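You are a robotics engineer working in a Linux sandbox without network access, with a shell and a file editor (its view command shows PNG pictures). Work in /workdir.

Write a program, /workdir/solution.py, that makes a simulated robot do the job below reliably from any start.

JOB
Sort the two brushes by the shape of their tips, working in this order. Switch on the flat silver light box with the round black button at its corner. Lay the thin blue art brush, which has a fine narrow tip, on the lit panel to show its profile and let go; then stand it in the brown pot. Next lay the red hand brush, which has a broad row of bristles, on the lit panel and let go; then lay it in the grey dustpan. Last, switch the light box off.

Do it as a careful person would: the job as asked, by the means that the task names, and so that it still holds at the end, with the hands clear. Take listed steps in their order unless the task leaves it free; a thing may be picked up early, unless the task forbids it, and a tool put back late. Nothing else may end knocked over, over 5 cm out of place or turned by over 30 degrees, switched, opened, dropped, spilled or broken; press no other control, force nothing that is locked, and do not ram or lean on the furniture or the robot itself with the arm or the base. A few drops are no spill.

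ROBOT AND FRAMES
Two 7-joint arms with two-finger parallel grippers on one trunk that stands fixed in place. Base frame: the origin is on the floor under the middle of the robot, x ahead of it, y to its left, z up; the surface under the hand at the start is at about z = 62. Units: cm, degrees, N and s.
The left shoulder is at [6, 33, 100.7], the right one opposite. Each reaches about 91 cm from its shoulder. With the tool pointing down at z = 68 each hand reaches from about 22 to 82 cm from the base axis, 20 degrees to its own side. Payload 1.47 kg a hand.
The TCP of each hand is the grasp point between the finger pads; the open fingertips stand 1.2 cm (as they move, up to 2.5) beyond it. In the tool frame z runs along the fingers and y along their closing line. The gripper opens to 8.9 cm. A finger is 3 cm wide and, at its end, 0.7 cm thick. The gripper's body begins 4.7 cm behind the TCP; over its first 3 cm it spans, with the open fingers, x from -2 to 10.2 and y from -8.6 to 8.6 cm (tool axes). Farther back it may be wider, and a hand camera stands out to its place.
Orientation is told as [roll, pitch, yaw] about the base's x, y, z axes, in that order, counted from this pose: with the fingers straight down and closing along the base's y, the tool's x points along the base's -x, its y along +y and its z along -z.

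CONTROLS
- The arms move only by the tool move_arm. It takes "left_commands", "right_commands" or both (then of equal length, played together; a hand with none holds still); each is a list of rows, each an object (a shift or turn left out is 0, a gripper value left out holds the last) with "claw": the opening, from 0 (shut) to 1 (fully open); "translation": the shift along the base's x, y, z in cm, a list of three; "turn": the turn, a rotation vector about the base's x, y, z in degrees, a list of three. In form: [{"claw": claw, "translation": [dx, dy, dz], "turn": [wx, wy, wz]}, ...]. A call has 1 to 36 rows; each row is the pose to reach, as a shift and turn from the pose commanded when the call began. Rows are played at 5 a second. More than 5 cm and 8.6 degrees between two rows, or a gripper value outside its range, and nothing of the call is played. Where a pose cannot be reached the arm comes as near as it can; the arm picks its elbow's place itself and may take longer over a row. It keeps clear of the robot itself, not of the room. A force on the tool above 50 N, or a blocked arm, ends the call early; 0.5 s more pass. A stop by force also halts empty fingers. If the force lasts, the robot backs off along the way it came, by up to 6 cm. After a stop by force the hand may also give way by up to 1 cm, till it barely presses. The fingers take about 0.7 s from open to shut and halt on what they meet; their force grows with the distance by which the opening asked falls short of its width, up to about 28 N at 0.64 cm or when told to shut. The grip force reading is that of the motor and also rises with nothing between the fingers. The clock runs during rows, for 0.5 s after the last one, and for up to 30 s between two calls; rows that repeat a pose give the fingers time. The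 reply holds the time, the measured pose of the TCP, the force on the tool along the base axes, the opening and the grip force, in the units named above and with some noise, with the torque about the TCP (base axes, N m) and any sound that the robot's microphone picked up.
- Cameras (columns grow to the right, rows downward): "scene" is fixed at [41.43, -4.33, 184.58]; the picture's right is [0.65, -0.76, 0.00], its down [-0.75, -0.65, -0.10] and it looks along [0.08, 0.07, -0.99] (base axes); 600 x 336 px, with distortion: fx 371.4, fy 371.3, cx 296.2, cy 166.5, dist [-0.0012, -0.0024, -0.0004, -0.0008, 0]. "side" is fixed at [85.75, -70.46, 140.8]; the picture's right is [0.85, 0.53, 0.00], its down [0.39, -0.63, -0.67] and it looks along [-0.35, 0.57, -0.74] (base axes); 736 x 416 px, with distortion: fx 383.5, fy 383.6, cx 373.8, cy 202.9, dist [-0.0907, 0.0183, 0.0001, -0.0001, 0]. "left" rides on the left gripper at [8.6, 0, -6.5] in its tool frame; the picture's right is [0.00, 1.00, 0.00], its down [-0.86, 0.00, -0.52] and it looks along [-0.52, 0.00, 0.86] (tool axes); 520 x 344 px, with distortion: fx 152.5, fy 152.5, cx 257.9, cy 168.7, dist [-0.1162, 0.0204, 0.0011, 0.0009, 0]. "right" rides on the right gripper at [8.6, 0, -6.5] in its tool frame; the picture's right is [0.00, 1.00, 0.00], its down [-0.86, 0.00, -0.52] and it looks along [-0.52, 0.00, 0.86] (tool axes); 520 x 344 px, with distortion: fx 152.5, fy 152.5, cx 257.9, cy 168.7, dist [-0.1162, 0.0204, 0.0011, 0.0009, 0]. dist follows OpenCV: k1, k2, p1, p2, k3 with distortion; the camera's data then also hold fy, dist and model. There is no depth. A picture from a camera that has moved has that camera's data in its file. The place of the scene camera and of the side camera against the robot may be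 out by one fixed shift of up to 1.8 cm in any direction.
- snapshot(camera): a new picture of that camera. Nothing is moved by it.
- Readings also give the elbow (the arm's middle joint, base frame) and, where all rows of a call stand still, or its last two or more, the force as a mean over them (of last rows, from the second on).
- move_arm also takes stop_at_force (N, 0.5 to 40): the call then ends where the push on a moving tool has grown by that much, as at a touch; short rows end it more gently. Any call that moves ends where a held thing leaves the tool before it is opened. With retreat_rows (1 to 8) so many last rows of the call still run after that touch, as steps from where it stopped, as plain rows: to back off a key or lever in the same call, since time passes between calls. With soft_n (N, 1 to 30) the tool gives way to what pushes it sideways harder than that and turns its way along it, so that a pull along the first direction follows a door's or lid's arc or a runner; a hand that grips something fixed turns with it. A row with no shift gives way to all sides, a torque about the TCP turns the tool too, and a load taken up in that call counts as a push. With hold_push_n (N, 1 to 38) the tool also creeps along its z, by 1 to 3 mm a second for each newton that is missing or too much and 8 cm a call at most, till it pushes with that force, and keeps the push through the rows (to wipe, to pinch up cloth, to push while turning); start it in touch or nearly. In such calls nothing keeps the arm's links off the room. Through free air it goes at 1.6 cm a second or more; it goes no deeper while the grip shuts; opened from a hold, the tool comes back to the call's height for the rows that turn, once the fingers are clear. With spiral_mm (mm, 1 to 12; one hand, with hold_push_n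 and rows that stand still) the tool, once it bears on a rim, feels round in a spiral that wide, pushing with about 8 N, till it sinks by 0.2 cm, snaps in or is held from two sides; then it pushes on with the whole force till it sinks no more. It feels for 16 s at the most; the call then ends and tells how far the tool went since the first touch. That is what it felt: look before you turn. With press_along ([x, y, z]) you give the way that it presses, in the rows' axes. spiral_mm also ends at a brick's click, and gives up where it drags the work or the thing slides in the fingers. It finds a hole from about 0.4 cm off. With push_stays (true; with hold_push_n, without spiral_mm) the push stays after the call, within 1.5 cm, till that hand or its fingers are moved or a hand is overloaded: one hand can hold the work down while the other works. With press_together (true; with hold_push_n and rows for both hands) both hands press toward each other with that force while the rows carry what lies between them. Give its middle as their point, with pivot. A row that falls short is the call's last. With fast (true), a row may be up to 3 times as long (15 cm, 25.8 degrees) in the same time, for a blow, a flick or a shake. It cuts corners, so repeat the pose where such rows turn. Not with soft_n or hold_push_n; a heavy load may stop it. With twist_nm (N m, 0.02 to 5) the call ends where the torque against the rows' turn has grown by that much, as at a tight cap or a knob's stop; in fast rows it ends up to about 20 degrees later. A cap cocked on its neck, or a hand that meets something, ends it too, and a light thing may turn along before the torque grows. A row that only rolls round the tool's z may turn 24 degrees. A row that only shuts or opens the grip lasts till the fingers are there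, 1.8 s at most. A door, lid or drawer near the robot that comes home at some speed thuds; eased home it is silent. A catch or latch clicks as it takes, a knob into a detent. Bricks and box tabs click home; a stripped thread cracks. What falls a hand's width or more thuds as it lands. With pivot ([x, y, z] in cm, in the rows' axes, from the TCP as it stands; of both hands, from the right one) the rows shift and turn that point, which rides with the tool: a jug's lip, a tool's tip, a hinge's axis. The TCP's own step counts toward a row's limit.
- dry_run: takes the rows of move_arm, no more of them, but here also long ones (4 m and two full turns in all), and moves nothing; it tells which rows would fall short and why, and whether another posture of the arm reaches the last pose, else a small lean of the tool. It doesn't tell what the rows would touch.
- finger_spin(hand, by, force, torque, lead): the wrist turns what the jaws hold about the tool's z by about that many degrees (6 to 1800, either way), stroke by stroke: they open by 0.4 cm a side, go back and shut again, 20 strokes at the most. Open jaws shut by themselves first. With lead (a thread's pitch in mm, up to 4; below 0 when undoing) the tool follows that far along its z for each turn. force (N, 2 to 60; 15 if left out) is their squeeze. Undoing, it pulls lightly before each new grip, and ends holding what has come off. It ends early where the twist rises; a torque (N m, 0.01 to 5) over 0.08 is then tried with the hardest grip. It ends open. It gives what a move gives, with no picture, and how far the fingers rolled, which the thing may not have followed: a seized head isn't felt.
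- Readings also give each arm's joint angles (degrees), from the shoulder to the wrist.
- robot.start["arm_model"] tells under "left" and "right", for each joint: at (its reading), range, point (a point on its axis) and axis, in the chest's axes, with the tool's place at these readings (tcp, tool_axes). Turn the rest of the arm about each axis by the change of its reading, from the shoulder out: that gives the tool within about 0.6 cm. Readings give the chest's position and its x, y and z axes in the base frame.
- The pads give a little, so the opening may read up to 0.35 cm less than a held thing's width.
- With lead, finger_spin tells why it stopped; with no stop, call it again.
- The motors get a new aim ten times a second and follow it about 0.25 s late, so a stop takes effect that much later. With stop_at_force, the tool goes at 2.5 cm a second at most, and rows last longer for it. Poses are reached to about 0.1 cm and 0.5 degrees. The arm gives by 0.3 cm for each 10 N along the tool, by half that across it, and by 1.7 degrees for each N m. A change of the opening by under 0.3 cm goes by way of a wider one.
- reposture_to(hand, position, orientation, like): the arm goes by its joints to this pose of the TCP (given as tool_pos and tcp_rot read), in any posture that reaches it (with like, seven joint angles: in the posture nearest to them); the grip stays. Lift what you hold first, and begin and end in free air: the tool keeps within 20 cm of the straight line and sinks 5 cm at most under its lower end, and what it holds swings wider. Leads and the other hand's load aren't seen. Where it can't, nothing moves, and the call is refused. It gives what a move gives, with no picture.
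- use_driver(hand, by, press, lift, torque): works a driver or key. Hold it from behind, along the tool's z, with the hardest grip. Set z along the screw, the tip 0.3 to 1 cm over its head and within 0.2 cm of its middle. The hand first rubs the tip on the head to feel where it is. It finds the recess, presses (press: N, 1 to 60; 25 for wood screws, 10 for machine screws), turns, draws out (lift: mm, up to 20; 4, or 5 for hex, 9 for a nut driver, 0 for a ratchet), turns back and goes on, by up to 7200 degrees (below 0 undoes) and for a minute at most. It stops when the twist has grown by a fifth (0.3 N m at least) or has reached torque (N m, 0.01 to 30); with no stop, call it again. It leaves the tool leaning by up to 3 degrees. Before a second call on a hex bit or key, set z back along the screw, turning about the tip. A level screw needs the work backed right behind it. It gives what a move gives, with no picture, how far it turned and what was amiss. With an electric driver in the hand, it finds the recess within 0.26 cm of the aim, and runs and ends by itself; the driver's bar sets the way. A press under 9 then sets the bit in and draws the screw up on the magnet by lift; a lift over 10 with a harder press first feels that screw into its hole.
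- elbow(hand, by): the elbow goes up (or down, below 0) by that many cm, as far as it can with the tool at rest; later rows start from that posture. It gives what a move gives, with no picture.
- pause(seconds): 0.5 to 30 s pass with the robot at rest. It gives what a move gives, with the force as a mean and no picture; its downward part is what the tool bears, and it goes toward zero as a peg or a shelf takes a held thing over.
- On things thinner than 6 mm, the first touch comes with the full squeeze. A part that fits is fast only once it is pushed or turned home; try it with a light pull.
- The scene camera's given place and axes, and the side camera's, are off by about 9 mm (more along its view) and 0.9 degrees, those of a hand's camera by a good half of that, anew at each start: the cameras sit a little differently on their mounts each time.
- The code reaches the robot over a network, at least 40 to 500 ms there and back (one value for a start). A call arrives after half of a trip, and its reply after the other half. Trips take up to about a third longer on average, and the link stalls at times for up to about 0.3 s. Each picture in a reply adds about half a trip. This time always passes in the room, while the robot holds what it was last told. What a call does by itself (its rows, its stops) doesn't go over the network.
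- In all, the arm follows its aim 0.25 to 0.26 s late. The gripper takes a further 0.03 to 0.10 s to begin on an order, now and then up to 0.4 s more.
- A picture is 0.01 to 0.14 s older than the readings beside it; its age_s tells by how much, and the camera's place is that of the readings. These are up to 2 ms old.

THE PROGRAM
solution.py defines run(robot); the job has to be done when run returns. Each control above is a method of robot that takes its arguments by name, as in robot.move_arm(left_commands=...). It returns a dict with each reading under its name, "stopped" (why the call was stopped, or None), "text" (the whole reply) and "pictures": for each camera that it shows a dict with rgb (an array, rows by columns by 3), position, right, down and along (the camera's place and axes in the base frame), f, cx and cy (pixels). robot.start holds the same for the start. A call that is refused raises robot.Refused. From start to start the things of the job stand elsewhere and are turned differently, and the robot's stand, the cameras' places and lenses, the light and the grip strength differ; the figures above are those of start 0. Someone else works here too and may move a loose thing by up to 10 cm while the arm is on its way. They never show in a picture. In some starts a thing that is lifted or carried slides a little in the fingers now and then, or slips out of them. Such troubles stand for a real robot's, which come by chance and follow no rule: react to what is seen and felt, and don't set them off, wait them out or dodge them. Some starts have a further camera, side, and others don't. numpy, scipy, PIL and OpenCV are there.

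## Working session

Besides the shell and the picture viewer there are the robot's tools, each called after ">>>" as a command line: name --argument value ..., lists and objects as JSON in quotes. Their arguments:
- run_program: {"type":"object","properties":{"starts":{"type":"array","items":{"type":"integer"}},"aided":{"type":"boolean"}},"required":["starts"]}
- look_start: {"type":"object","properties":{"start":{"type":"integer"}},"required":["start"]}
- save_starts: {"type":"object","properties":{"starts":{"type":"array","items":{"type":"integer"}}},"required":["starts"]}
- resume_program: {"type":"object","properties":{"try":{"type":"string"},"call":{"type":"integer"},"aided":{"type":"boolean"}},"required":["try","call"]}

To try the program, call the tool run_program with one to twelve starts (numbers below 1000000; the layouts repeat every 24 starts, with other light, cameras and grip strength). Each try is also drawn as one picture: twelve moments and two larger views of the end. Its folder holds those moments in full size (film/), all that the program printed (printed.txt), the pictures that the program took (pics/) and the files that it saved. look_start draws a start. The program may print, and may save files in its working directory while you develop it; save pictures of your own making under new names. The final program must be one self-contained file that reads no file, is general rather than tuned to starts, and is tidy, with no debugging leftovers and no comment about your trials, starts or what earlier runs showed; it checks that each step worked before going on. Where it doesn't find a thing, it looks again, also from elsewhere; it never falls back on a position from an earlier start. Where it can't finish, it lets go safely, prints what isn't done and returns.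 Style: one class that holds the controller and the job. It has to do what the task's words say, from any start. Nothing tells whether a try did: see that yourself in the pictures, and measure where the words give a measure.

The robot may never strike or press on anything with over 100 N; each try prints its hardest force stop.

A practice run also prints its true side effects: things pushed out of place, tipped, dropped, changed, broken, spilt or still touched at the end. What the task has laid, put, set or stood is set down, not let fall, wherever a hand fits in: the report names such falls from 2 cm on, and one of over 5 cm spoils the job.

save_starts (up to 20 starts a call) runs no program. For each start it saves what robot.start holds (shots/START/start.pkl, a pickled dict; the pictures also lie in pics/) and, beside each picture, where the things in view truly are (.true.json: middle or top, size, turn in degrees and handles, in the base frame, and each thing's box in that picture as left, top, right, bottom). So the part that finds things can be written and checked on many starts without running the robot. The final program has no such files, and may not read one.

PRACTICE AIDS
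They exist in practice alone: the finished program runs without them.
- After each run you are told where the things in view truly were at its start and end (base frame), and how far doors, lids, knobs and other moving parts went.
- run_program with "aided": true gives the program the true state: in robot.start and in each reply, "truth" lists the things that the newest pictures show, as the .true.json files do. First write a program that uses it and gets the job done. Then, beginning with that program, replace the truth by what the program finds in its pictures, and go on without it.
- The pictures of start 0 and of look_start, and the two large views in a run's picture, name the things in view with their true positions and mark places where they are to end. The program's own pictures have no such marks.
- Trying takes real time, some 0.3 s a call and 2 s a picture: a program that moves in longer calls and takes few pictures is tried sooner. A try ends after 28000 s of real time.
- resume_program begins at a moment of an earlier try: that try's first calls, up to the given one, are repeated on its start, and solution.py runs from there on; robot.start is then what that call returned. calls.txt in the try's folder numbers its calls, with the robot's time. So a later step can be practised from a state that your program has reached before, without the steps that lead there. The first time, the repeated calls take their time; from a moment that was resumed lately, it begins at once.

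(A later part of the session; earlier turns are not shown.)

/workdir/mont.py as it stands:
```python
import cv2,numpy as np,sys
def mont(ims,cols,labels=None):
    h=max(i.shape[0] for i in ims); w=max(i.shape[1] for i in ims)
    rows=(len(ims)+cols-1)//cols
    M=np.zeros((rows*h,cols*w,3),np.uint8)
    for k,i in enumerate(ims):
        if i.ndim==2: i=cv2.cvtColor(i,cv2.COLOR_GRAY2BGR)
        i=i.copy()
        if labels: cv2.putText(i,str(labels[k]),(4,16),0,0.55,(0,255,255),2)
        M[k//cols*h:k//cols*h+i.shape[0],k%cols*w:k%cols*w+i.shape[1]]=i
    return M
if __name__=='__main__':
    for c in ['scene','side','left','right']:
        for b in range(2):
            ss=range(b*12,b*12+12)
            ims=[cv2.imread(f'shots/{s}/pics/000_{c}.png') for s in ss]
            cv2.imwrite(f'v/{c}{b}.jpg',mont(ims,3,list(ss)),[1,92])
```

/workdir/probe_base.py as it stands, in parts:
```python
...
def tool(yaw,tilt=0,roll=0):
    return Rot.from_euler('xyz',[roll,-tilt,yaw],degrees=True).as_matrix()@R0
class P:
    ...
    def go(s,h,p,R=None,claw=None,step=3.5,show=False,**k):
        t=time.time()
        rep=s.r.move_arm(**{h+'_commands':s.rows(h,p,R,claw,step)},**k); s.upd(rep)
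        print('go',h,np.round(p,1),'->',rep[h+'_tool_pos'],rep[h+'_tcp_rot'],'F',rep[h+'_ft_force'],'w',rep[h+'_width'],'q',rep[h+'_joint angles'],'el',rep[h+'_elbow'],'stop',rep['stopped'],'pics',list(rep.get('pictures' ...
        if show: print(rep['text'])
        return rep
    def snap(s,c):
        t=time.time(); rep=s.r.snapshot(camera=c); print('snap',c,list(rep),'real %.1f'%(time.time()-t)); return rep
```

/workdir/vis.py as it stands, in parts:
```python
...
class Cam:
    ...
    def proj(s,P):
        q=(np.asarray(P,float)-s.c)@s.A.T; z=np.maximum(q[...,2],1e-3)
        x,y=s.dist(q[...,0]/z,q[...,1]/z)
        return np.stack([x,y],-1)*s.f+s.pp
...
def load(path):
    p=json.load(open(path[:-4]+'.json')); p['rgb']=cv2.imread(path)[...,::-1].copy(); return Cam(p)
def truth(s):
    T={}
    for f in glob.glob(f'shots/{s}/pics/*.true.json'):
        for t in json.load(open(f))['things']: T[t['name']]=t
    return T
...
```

View /workdir/v/a.jpg

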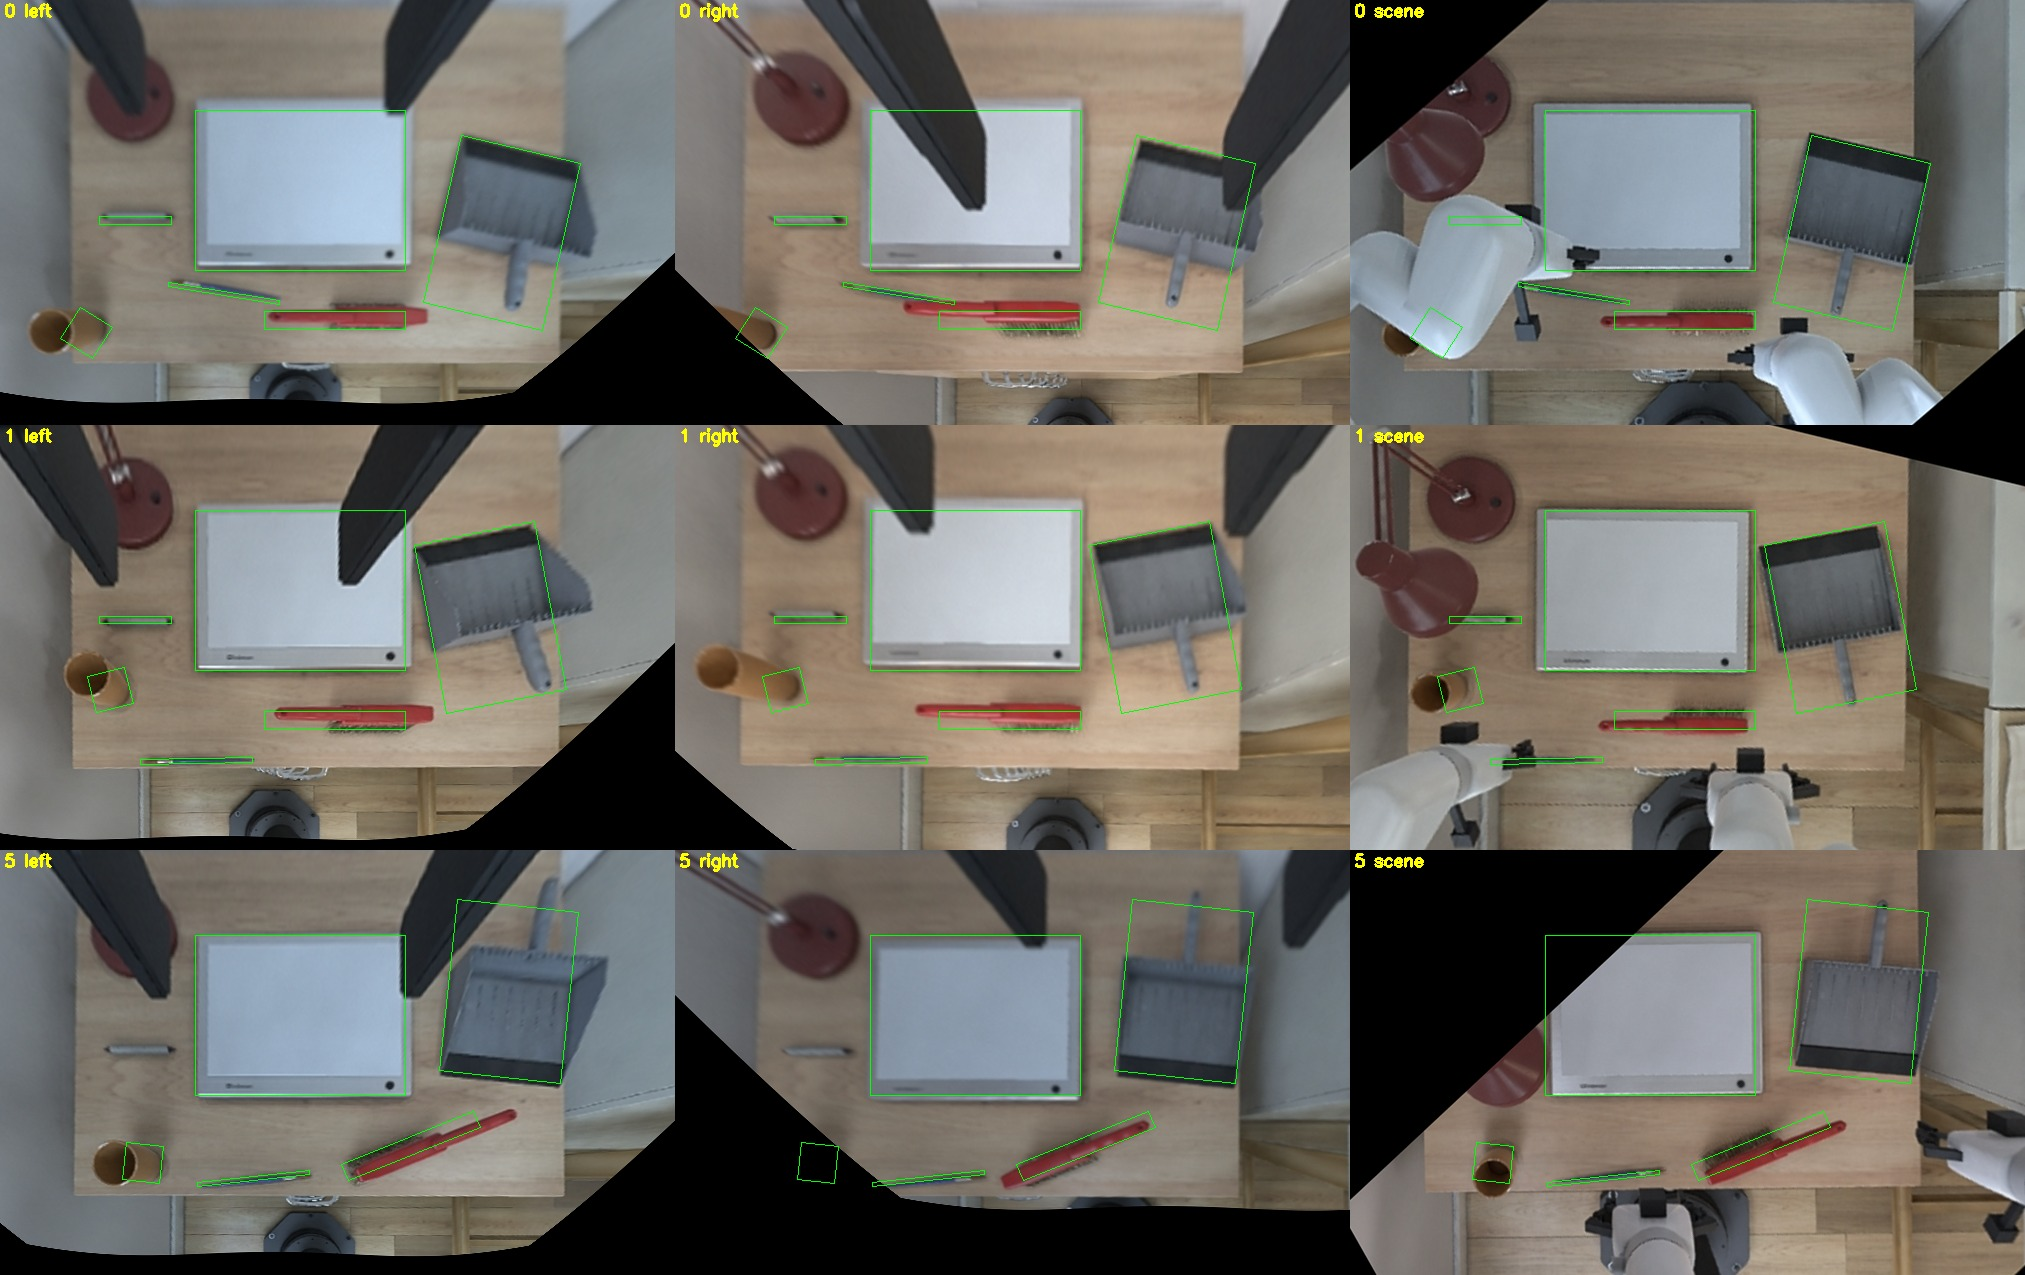

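```bash
cd /workdir && python3 - <<'E'
from vis import *
# visual hull of the dark red lamp in the box frame, over all starts
from scipy import ndimage as ni
g=np.stack(np.meshgrid(np.arange(-30,30,.5),np.arange(10,60,.5),np.arange(62,112,.5),indexing='ij'),-1)
hit=np.zeros(g.shape[:3]);seen=np.zeros(g.shape[:3])
for s in range(24):
    T=truth(s); t=T['light box top']; a=np.radians(t['yaw']+90); R=np.array([[np.cos(a),-np.sin(a),0],[np.sin(a),np.cos(a),0],[0,0,1]])
    o=np.array(t['top'])*[1,1,0]-R@[.9,0,0]
    P=g@R.T+o
    for c in ['scene','side']:
        C=load(f'shots/{s}/pics/000_{c}.png'); im=C.rgb.astype(float)+1
        m=(im[...,0]>1.35*im[...,1])&(im[...,2]>0.85*im[...,1])
        uv=np.round(C.proj(P)).astype(int); ok=(uv[...,0]>=0)&(uv[...,1]>=0)&(uv[...,0]<m.shape[1])&(uv[...,1]<m.shape[0])
        seen+=ok; hit[ok]+=m[uv[ok][:,1],uv[ok][:,0]]
V=(hit/np.maximum(seen,1)>0.7)&(seen>20)
l,n=ni.label(V)
for i in range(1,n+1):
    p=g[l==i]
    if len(p)>100:
        print(len(p),p.mean(0),p.min(0),p.max(0))
        for z in np.arange(p[:,2].min(),p[:,2].max(),2):
            q=p[p[:,2]==z]; print('  ',z,q.min(0)[:2],q.max(0)[:2])
ims=[cv2.resize(cv2.imread(f'shots/{s}/pics/000_side.png'),None,fx=1.35,fy=1.35,interpolation=cv2.INTER_CUBIC) for s in (21,15,12,13)]
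cv2.imwrite('v/a.jpg',mont(ims,2),[1,92])
E
cat probe_base.py > solution.py; cat >> solution.py <<'E'
def run(robot):
    s=P(robot)
    d=np.array(s.T['dustpan']['centre']); hb=np.array(s.T['hand brush']['centre']); ab=np.array(s.T['art brush']['centre']); pot=np.array(s.T['brush water pot']['centre'])
    for off,yaw in [((6,0,18),0),((-6,0,14),0),((4,-8,14),-90),((0,0,16),-180),((4,4,16),-270),((4,4,20),-135)]:
        s.go('right',d+off,tool(yaw)); s.snap('right')
    s.go('right',hb+[0,-4,16],tool(-90)); s.snap('right')
    s.go('right',hb+[0,-4,8],tool(-90)); s.snap('right')
    s.go('right',hb+[0,-4,12],tool(0)); s.snap('right')
    s.go('right',hb+[14,0,9],tool(-180)); s.snap('right')
    s.go('right',[45,-35,95],tool(-90))
    s.go('left',ab+[4,0,14],tool(0)); s.snap('left')
    s.go('left',ab+[0,0,14],tool(81)); s.snap('left')
    s.go('left',ab+[0,0,6],tool(81),claw=0.4); s.snap('left')
    s.go('left',ab+[0,0,6],tool(81),claw=0.0); s.snap('left')
    s.go('left',ab+[0,0,24],tool(81),claw=1.0)
    s.go('left',pot+[0,-6,16],tool(81)); s.snap('left');s.snap('side');s.snap('scene')
E
```

```text
9764 [-1.09360918 24.27253175 99.98048955] [-7.  16.5 91. ] [  3.  36. 111.]
   91.0 [-3. 29.] [ 0.5 36. ]
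   93.0 [-5. 24.] [ 2. 35.]
   95.0 [-7.  20.5] [ 2.5 34. ]
   97.0 [-7. 19.] [ 2.5 32. ]
   99.0 [-7. 18.] [ 2.5 32. ]
   101.0 [-5.5 17.5] [ 2.5 31. ]
   103.0 [-5. 17.] [ 2.5 30. ]
   105.0 [-3. 17.] [ 2.5 28.5]
   107.0 [-2. 17.] [ 3.  27.5]
   109.0 [-1.5 16.5] [ 2.5 25.5]
13424 [17.15982569 31.66060787 66.71469011] [10. 22. 62.] [25.  44.5 78.5]
   62.0 [10.  28.5] [25.  44.5]
   64.0 [10.  26.5] [25.  42.5]
   66.0 [10. 25.] [24.5 40.5]
   68.0 [10. 24.] [24.  38.5]
   70.0 [10.5 22.5] [23. 36.]
   72.0 [11. 22.] [22. 34.]
   74.0 [12.  23.5] [21. 32.]
   76.0 [14. 24.] [19.  30.5]
   78.0 [17.5 24.5] [18.  28.5]
```

>>> run_program --starts '[1]' --aided true

```text
start 1: the program ran to its end; ended at 55 s after 34 calls; force stops 0; side effects: fixative was pushed out of place; fixative is still touched; picture: runs/004_start1/film.png
truly, at the start (base frame, cm): light box power button middle [58.0, -6.5, 64.2], slid to -0.0 (shut 0.0, open 0.2); art brush middle [37.9, 30.8, 62.5], turned 91.0 degrees; light box top top [72.9, 10.0, 64.2], turned -90.0 degrees; brush water pot middle [52.1, 48.0, 66.2], turned -77.0 degrees; hand brush middle [46.0, 3.1, 65.9], turned -90.0 degrees; dustpan middle [66.6, -28.0, 65.2], turned 11.0 degrees; paper blending stump middle [66.0, 43.0, 62.7], turned -90.0 degrees; light box middle [72.0, 10.0, 63.1], turned -90.0 degrees
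truly, at the end (base frame, cm): light box power button middle [58.0, -6.5, 64.2], slid to -0.0 (shut 0.0, open 0.2); art brush middle [37.9, 30.8, 62.5], turned 91.0 degrees; light box top top [72.9, 10.0, 64.2], turned -90.0 degrees; brush water pot middle [52.1, 48.0, 66.2], turned -77.0 degrees; hand brush middle [46.0, 3.1, 65.9], turned -90.0 degrees; dustpan middle [66.6, -28.0, 65.2], turned 11.0 degrees; paper blending stump middle [66.0, 43.0, 62.7], turned -90.0 degrees; desk lamp middle [80.5, 40.0, 84.8], turned -65.0 degrees; cotton rag middle [38.5, -66.4, 80.3], its own corners [[26.5, -55.3, 80.3], [27.0, -76.9, 80.4], [48.9, -76.6, 80.3], [48.5, -55.1, 80.5]], 100% lying open; desk lamp switch middle [89.0, 38.8, 64.2], slid to -0.0 (shut 0.0, open 0.2); fixative sprayer middle [11.0, -61.7, 91.0], turned 66.0 degrees; light box middle [72.0, 10.0, 63.1], turned -90.0 degrees
truly, parts that move: light box power button slides from 0 (shut) to 2 (open) mm: -0 at the start, -0 to -0 on the way, -0 at the end; top plan chest drawer slides from 0 (shut) to 613 (open) mm: 0 at the start, 0 to 0 on the way, 0 at the end; second plan chest drawer slides from 0 (shut) to 613 (open) mm: 0 at the start, 0 to 0 on the way, 0 at the end; desk lamp switch slides from 0 (shut) to 2 (open) mm: -0 at the start, -0 to -0 on the way, -0 at the end
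 'taken', 'truth', 'pictures'] real 1.2
go right [46.  -0.9 77.9] -> [45.88, -1.0, 77.88] [-0.2, -0.1, 0.2] F [0.1, 0.0, -1.2] w 8.88 q [33.7, 24.3, 5.2, 118.9, -4.0, 37.1, -138.6] el [19.61, -23.35, 125.03] stop None pics [] t 30.2 real 4.3
snap right ['stopped', 'text', 'taken', 'truth', 'pictures'] real 1.2
go right [60.   3.1 74.9] -> [51.54, 0.62, 76.52] [-0.2, 0.3, 73.3] F [-0.3, -0.5, -0.3] w 8.88 q [-20.9, 91.8, 92.2, 98.9, -91.6, 92.8, -175.3] el [35.4, -38.42, 99.96] stop None pics [] t 34.4 real 5.1
snap right ['stopped', 'text', 'taken', 'truth', 'pictures'] real 1.7
go right [ 45 -35  95] -> [44.93, -34.95, 95.07] [-0.2, -0.2, -90.4] F [-0.2, 0.0, 0.6] w 8.88 q [-82.7, 81.8, 117.6, 127.5, -65.9, 106.4, -39.4] el [14.23, -60.84, 107.41] stop None pics [] t 40.0 real 6.7
go left [41.9 30.8 76.5] -> [41.78, 30.74, 76.64] [0.0, 0.1, -0.1] F [0.0, 0.3, -0.8] w 8.87 q [101.4, -24.6, -104.0, 148.9, -46.3, 33.9, -143.0] el [13.62, 45.0, 126.6] stop None pics [] t 42.0 real 3.4
snap left ['stopped', 'text', 'taken', 'truth', 'pictures'] real 1.2
go left [37.9 30.8 76.5] -> [38.03, 30.94, 76.39] [0.1, -0.2, 81.3] F [0.7, 0.0, -0.6] w 8.87 q [85.5, -7.1, -85.7, 158.9, -19.1, 22.9, -81.2] el [11.0, 36.6, 129.9] stop None pics [] t 45.3 real 4.1
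snap left ['stopped', 'text', 'taken', 'truth', 'pictures'] real 1.7
go left [37.9 30.8 68.5] -> [37.87, 30.81, 68.41] [-0.3, 0.1, 81.1] F [-0.9, 0.5, -0.1] w 3.56 q [141.7, -24.2, -150.6, 152.2, -62.0, 13.0, -48.8] el [20.43, 41.15, 125.49] stop None pics [] t 47.4 real 2.3
snap left ['stopped', 'text', 'taken', 'truth', 'pictures'] real 1.2
go left [37.9 30.8 68.5] -> [37.92, 30.78, 68.51] [0.2, 0.0, 80.7] F [0.6, -0.1, 0.1] w 0.0 q [140.8, -24.2, -149.3, 152.1, -60.4, 14.0, -50.4] el [20.31, 40.99, 125.63] stop None pics [] t 48.8 real 1.8
snap left ['stopped', 'text', 'taken', 'truth', 'pictures'] real 1.4
go left [37.9 30.8 86.5] -> [38.01, 30.8, 86.48] [-0.2, 0.1, 80.8] F [-0.6, -0.1, 0.0] w 8.86 q [57.8, -33.3, -54.7, 153.6, -34.3, 52.4, -68.6] el [2.78, 46.84, 126.78] stop None pics [] t 51.8 real 3.6
go left [52.1 42.  82.2] -> [52.01, 42.04, 82.55] [0.2, -0.1, 81.0] F [0.3, 0.0, 0.1] w 8.86 q [106.6, -27.1, -115.3, 125.8, -34.2, 47.5, -85.6] el [15.06, 46.43, 125.75] stop None pics [] t 53.7 real 4.2
snap left ['stopped', 'text', 'taken', 'truth', 'pictures'] real 1.4
snap side ['stopped', 'text', 'taken', 'truth', 'pictures'] real 2.1
snap scene ['stopped', 'text', 'taken', 'truth', 'pictures'] real 2.0
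```

View /workdir/v/a.jpg

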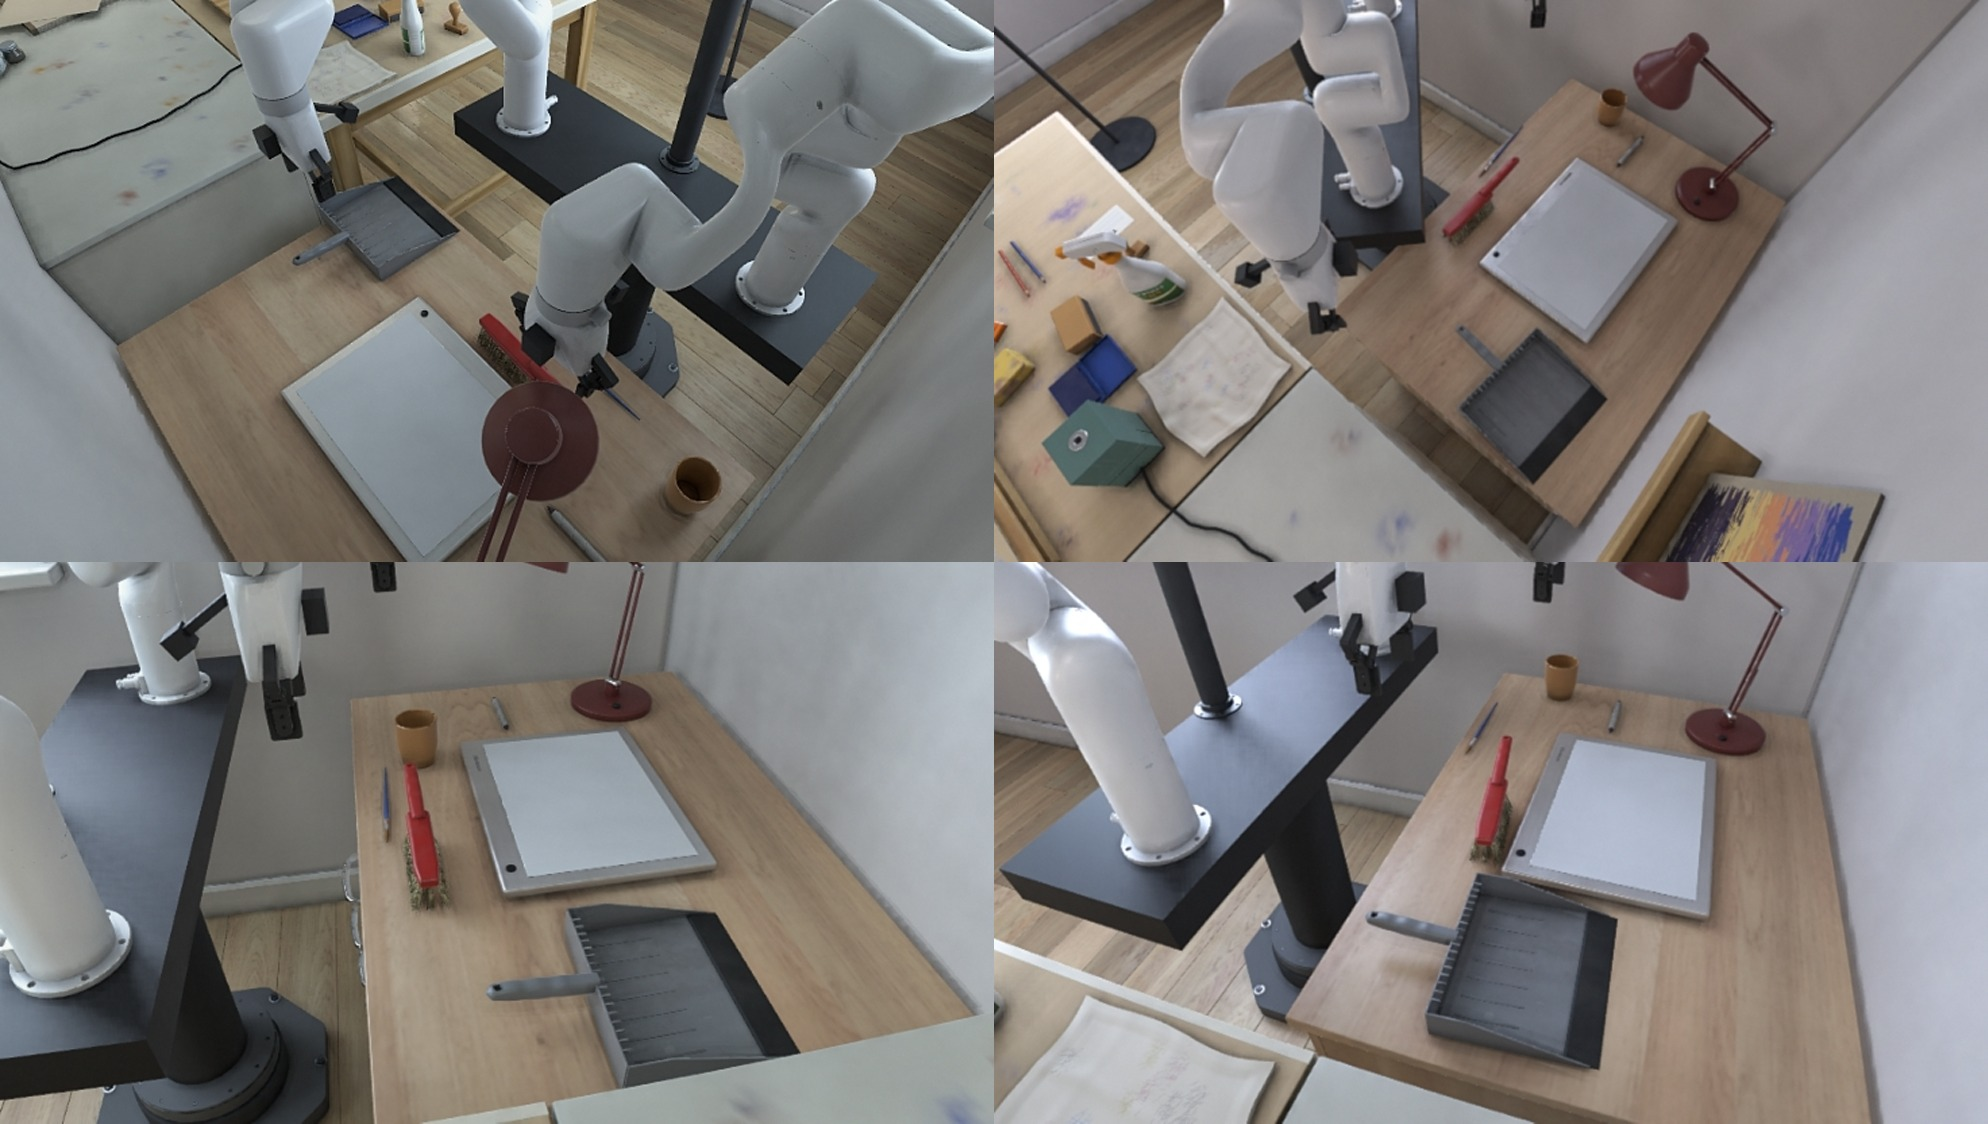

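```bash
cd /workdir && grep '^go' runs/004_start1/printed.txt | cut -c1-230; python3 - <<'E'
from vis import *
fs=sorted(f for f in glob.glob('runs/004_start1/pics/*.png') if '000_' not in f and ('left' in f or 'right' in f))
cv2.imwrite('v/a.jpg',mont([cv2.imread(f) for f in fs],4,[f[-13:] for f in fs]),[1,92])
E
```

```text
go right [ 72.6 -28.   83.2] -> [72.6, -28.15, 83.27] [0.0, 0.1, 0.0] F [0.3, -0.4, -0.8] w 8.88 q [3.4, 47.6, 1.1, 69.5, -0.9, 63.1, -175.4] el [31.03, -31.48, 116.63] stop None pics [] t 3.0 real 3.4
go right [ 60.6 -28.   79.2] -> [60.6, -27.75, 79.19] [0.0, -0.2, 0.0] F [-0.1, -0.7, -1.1] w 8.88 q [3.1, 28.2, 2.6, 109.6, -1.9, 42.0, -173.2] el [24.41, -31.87, 124.2] stop None pics [] t 5.0 real 1.4
go right [ 70.6 -36.   79.2] -> [70.55, -36.16, 79.15] [-0.2, 0.3, -90.3] F [-0.5, -0.7, 0.4] w 8.88 q [7.5, 46.9, -14.5, 79.2, 13.1, 55.7, -99.8] el [30.89, -31.1, 116.9] stop None pics [] t 8.8 real 3.7
go right [ 66.6 -28.   81.2] -> [66.65, -27.92, 81.14] [0.3, 0.0, -179.7] F [-0.3, 0.3, -0.3] w 8.88 q [31.1, 41.9, -33.4, 91.0, 26.3, 55.3, -11.1] el [26.81, -23.52, 119.64] stop None pics [] t 12.6 real 3.6
go right [ 70.6 -24.   81.2] -> [70.58, -24.03, 81.28] [-0.1, -0.2, 89.9] F [-0.1, -0.3, -1.0] w 8.88 q [36.9, 55.0, -45.4, 75.2, 39.9, 65.8, 77.9] el [29.02, -20.32, 114.74] stop None pics [] t 16.4 real 4.7
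go right [ 70.6 -24.   85.2] -> [70.53, -24.06, 85.17] [0.1, 0.0, -134.8] F [-0.7, -0.2, -0.3] w 8.88 q [24.0, 44.7, -23.9, 74.9, 18.3, 64.1, -46.9] el [28.78, -25.53, 118.05] stop None pics [] t 21.6 real 4.1
go right [46.  -0.9 81.9] -> [46.14, -0.88, 81.9] [0.2, -0.1, -90.4] F [-0.5, -0.2, 0.2] w 8.88 q [50.9, 20.2, -12.7, 117.5, 6.1, 42.9, -55.2] el [16.18, -21.97, 126.06] stop None pics [] t 24.7 real 2.3
go right [46.  -0.9 73.9] -> [46.09, -0.74, 73.96] [-0.1, 0.1, -89.8] F [-1.0, -0.4, -1.3] w 8.88 q [50.5, 30.4, -11.7, 117.9, 11.2, 32.8, -59.3] el [19.14, -18.78, 123.1] stop None pics [] t 26.5 real 1.6
go right [46.  -0.9 77.9] -> [45.88, -1.0, 77.88] [-0.2, -0.1, 0.2] F [0.1, 0.0, -1.2] w 8.88 q [33.7, 24.3, 5.2, 118.9, -4.0, 37.1, -138.6] el [19.61, -23.35, 125.03] stop None pics [] t 30.2 real 4.3
go right [60.   3.1 74.9] -> [51.54, 0.62, 76.52] [-0.2, 0.3, 73.3] F [-0.3, -0.5, -0.3] w 8.88 q [-20.9, 91.8, 92.2, 98.9, -91.6, 92.8, -175.3] el [35.4, -38.42, 99.96] stop None pics [] t 34.4 real 5.1
go right [ 45 -35  95] -> [44.93, -34.95, 95.07] [-0.2, -0.2, -90.4] F [-0.2, 0.0, 0.6] w 8.88 q [-82.7, 81.8, 117.6, 127.5, -65.9, 106.4, -39.4] el [14.23, -60.84, 107.41] stop None pics [] t 40.0 real 6.7
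go left [41.9 30.8 76.5] -> [41.78, 30.74, 76.64] [0.0, 0.1, -0.1] F [0.0, 0.3, -0.8] w 8.87 q [101.4, -24.6, -104.0, 148.9, -46.3, 33.9, -143.0] el [13.62, 45.0, 126.6] stop None pics [] t 42.0 real 3.4
go left [37.9 30.8 76.5] -> [38.03, 30.94, 76.39] [0.1, -0.2, 81.3] F [0.7, 0.0, -0.6] w 8.87 q [85.5, -7.1, -85.7, 158.9, -19.1, 22.9, -81.2] el [11.0, 36.6, 129.9] stop None pics [] t 45.3 real 4.1
go left [37.9 30.8 68.5] -> [37.87, 30.81, 68.41] [-0.3, 0.1, 81.1] F [-0.9, 0.5, -0.1] w 3.56 q [141.7, -24.2, -150.6, 152.2, -62.0, 13.0, -48.8] el [20.43, 41.15, 125.49] stop None pics [] t 47.4 real 2.3
go left [37.9 30.8 68.5] -> [37.92, 30.78, 68.51] [0.2, 0.0, 80.7] F [0.6, -0.1, 0.1] w 0.0 q [140.8, -24.2, -149.3, 152.1, -60.4, 14.0, -50.4] el [20.31, 40.99, 125.63] stop None pics [] t 48.8 real 1.8
go left [37.9 30.8 86.5] -> [38.01, 30.8, 86.48] [-0.2, 0.1, 80.8] F [-0.6, -0.1, 0.0] w 8.86 q [57.8, -33.3, -54.7, 153.6, -34.3, 52.4, -68.6] el [2.78, 46.84, 126.78] stop None pics [] t 51.8 real 3.6
go left [52.1 42.  82.2] -> [52.01, 42.04, 82.55] [0.2, -0.1, 81.0] F [0.3, 0.0, 0.1] w 8.86 q [106.6, -27.1, -115.3, 125.8, -34.2, 47.5, -85.6] el [15.06, 46.43, 125.75] stop None pics [] t 53.7 real 4.2
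```

View /workdir/v/a.jpg

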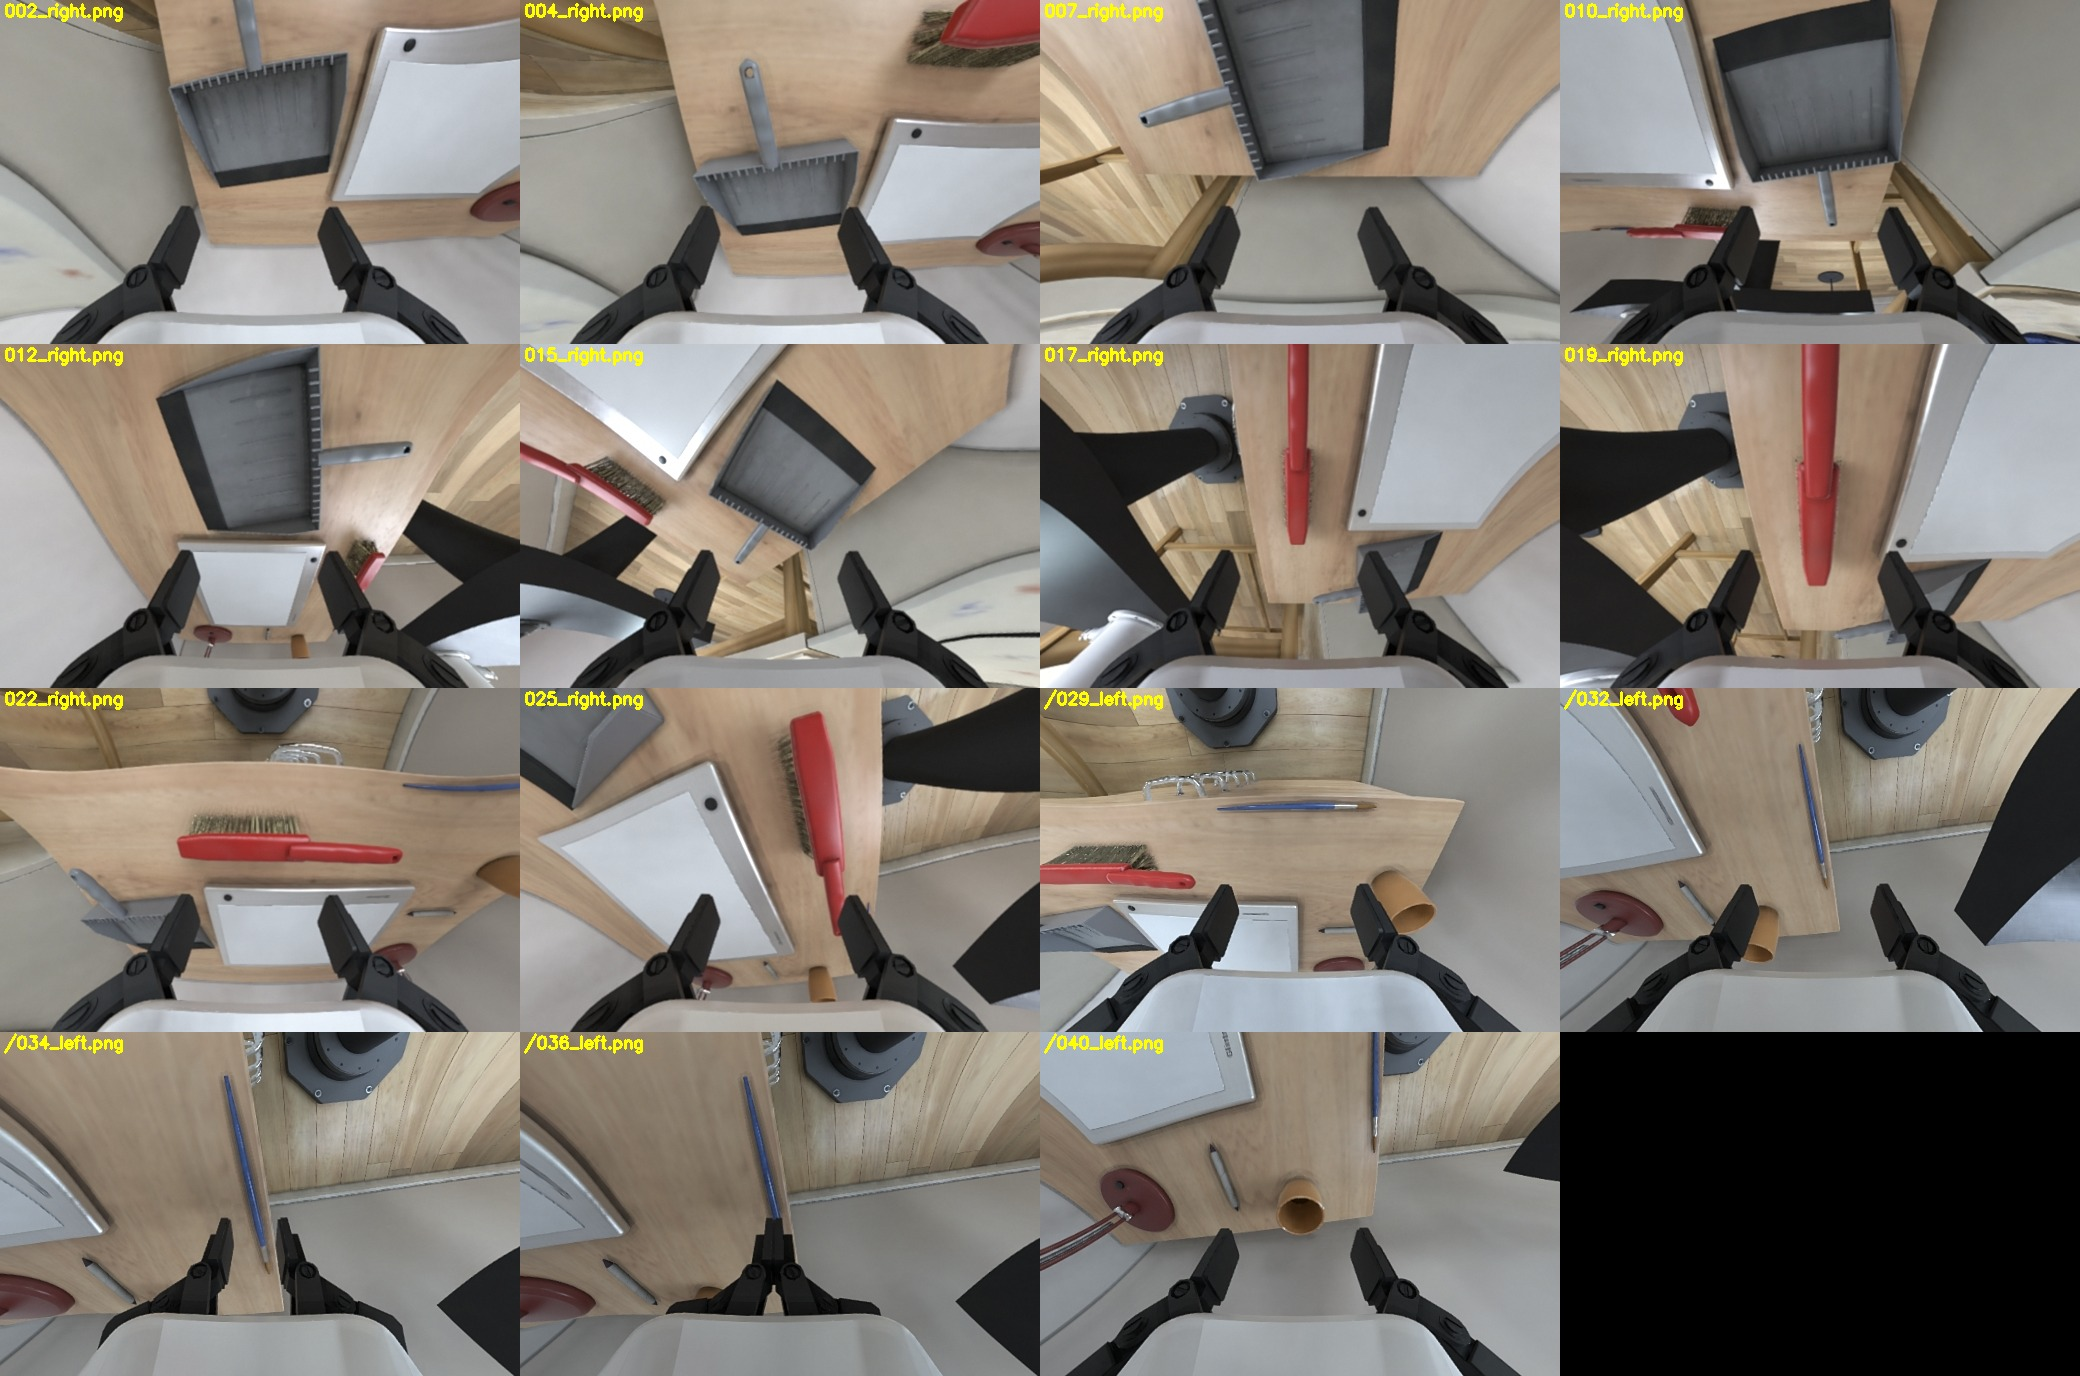

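```bash
cd /workdir && python3 - <<'E'
from vis import *
# floor rectification in box frame for wall position, and z=80 for the right table
def boxframe(s):
    t=truth(s)['light box top']; a=np.radians(t['yaw']+90); R=np.array([[np.cos(a),-np.sin(a),0],[np.sin(a),np.cos(a),0],[0,0,1]])
    return R,np.array(t['top'])*[1,1,0]-R@[.9,0,0]
def rb(C,s,z,x0,x1,y0,y1,res,grid=10):
    R,o=boxframe(s)
    X,Y=np.meshgrid(np.arange(x1,x0,-res),np.arange(y1,y0,-res),indexing='ij')
    uv=C.proj(np.stack([X,Y,np.full_like(X,z)],-1)@R.T+o).astype(np.float32)
    im=cv2.remap(C.rgb,uv[...,0],uv[...,1],cv2.INTER_CUBIC)[...,::-1].copy()
    for x in np.arange(np.ceil(x0/grid)*grid,x1,grid):
        for y in np.arange(np.ceil(y0/grid)*grid,y1,grid):
            cv2.circle(im,(int((y1-y)/res),int((x1-x)/res)),1,(0,255,0),-1)
        cv2.putText(im,'%d'%x,(0,int((x1-x)/res)),0,.35,(0,0,255))
    for y in np.arange(np.ceil(y0/grid)*grid,y1,grid): cv2.putText(im,'%d'%y,(int((y1-y)/res)-8,im.shape[0]-4),0,.35,(0,0,255))
    return im
ims=[rb(load('runs/004_start1/pics/032_left.png'),1,0,-100,40,-100,80,.3),
rb(load('shots/1/pics/000_side.png'),1,62,-100,40,-100,80,.3),
rb(load('shots/1/pics/000_scene.png'),1,74,-100,40,-100,80,.3),
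rb(load('shots/19/pics/000_scene.png'),19,80,-100,40,-100,80,.3),
rb(load('shots/19/pics/000_scene.png'),19,0,-100,40,-100,80,.3),
rb(load('shots/19/pics/000_scene.png'),19,74,-100,40,-100,80,.3)]
cv2.imwrite('v/a.jpg',mont(ims,3,['floor1','desk1','z74 1','z80 19','floor19','z74 19']),[1,92])
# dustpan in own frame, at several heights
def ro(C,c,yaw,z,x0,x1,y0,y1,res,grid=2):
    a=np.radians(yaw); R=np.array([[np.cos(a),-np.sin(a),0],[np.sin(a),np.cos(a),0],[0,0,1]])
    Y,X=np.meshgrid(np.arange(y1,y0,-res),np.arange(x0,x1,res),indexing='ij')
    uv=C.proj(np.stack([X,Y,np.full_like(X,z)],-1)@R.T+[c[0],c[1],0]).astype(np.float32)
    im=cv2.remap(C.rgb,uv[...,0],uv[...,1],cv2.INTER_CUBIC)[...,::-1].copy()
    for x in np.arange(np.ceil(x0/grid)*grid,x1,grid):
        for y in np.arange(np.ceil(y0/grid)*grid,y1,grid):
            cv2.circle(im,(int((x-x0)/res),int((y1-y)/res)),1,(0,255,0) if x and y else (0,0,255),-1)
    return im
P='runs/004_start1/pics/'
ims=[ro(load(P+f),(66.6,-28),11,z,-20,20,-15,15,.08) for z in (62.3,67.5) for f in ('002_right.png','010_right.png','012_right.png','015_right.png')]
ims+=[ro(load(P+f),(46,3.1),-90,z,-20,20,-6,6,.08) for z in (69.3,62.1) for f in ('017_right.png','022_right.png')]
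ims+=[ro(load(P+f),(37.9,30.8),91,z,-14,14,-3,3,.056) for z in (62.5,) for f in ('029_left.png','032_left.png','034_left.png')]
cv2.imwrite('v/b.jpg',mont(ims,4),[1,92])
E
```

```text
(no output)
```

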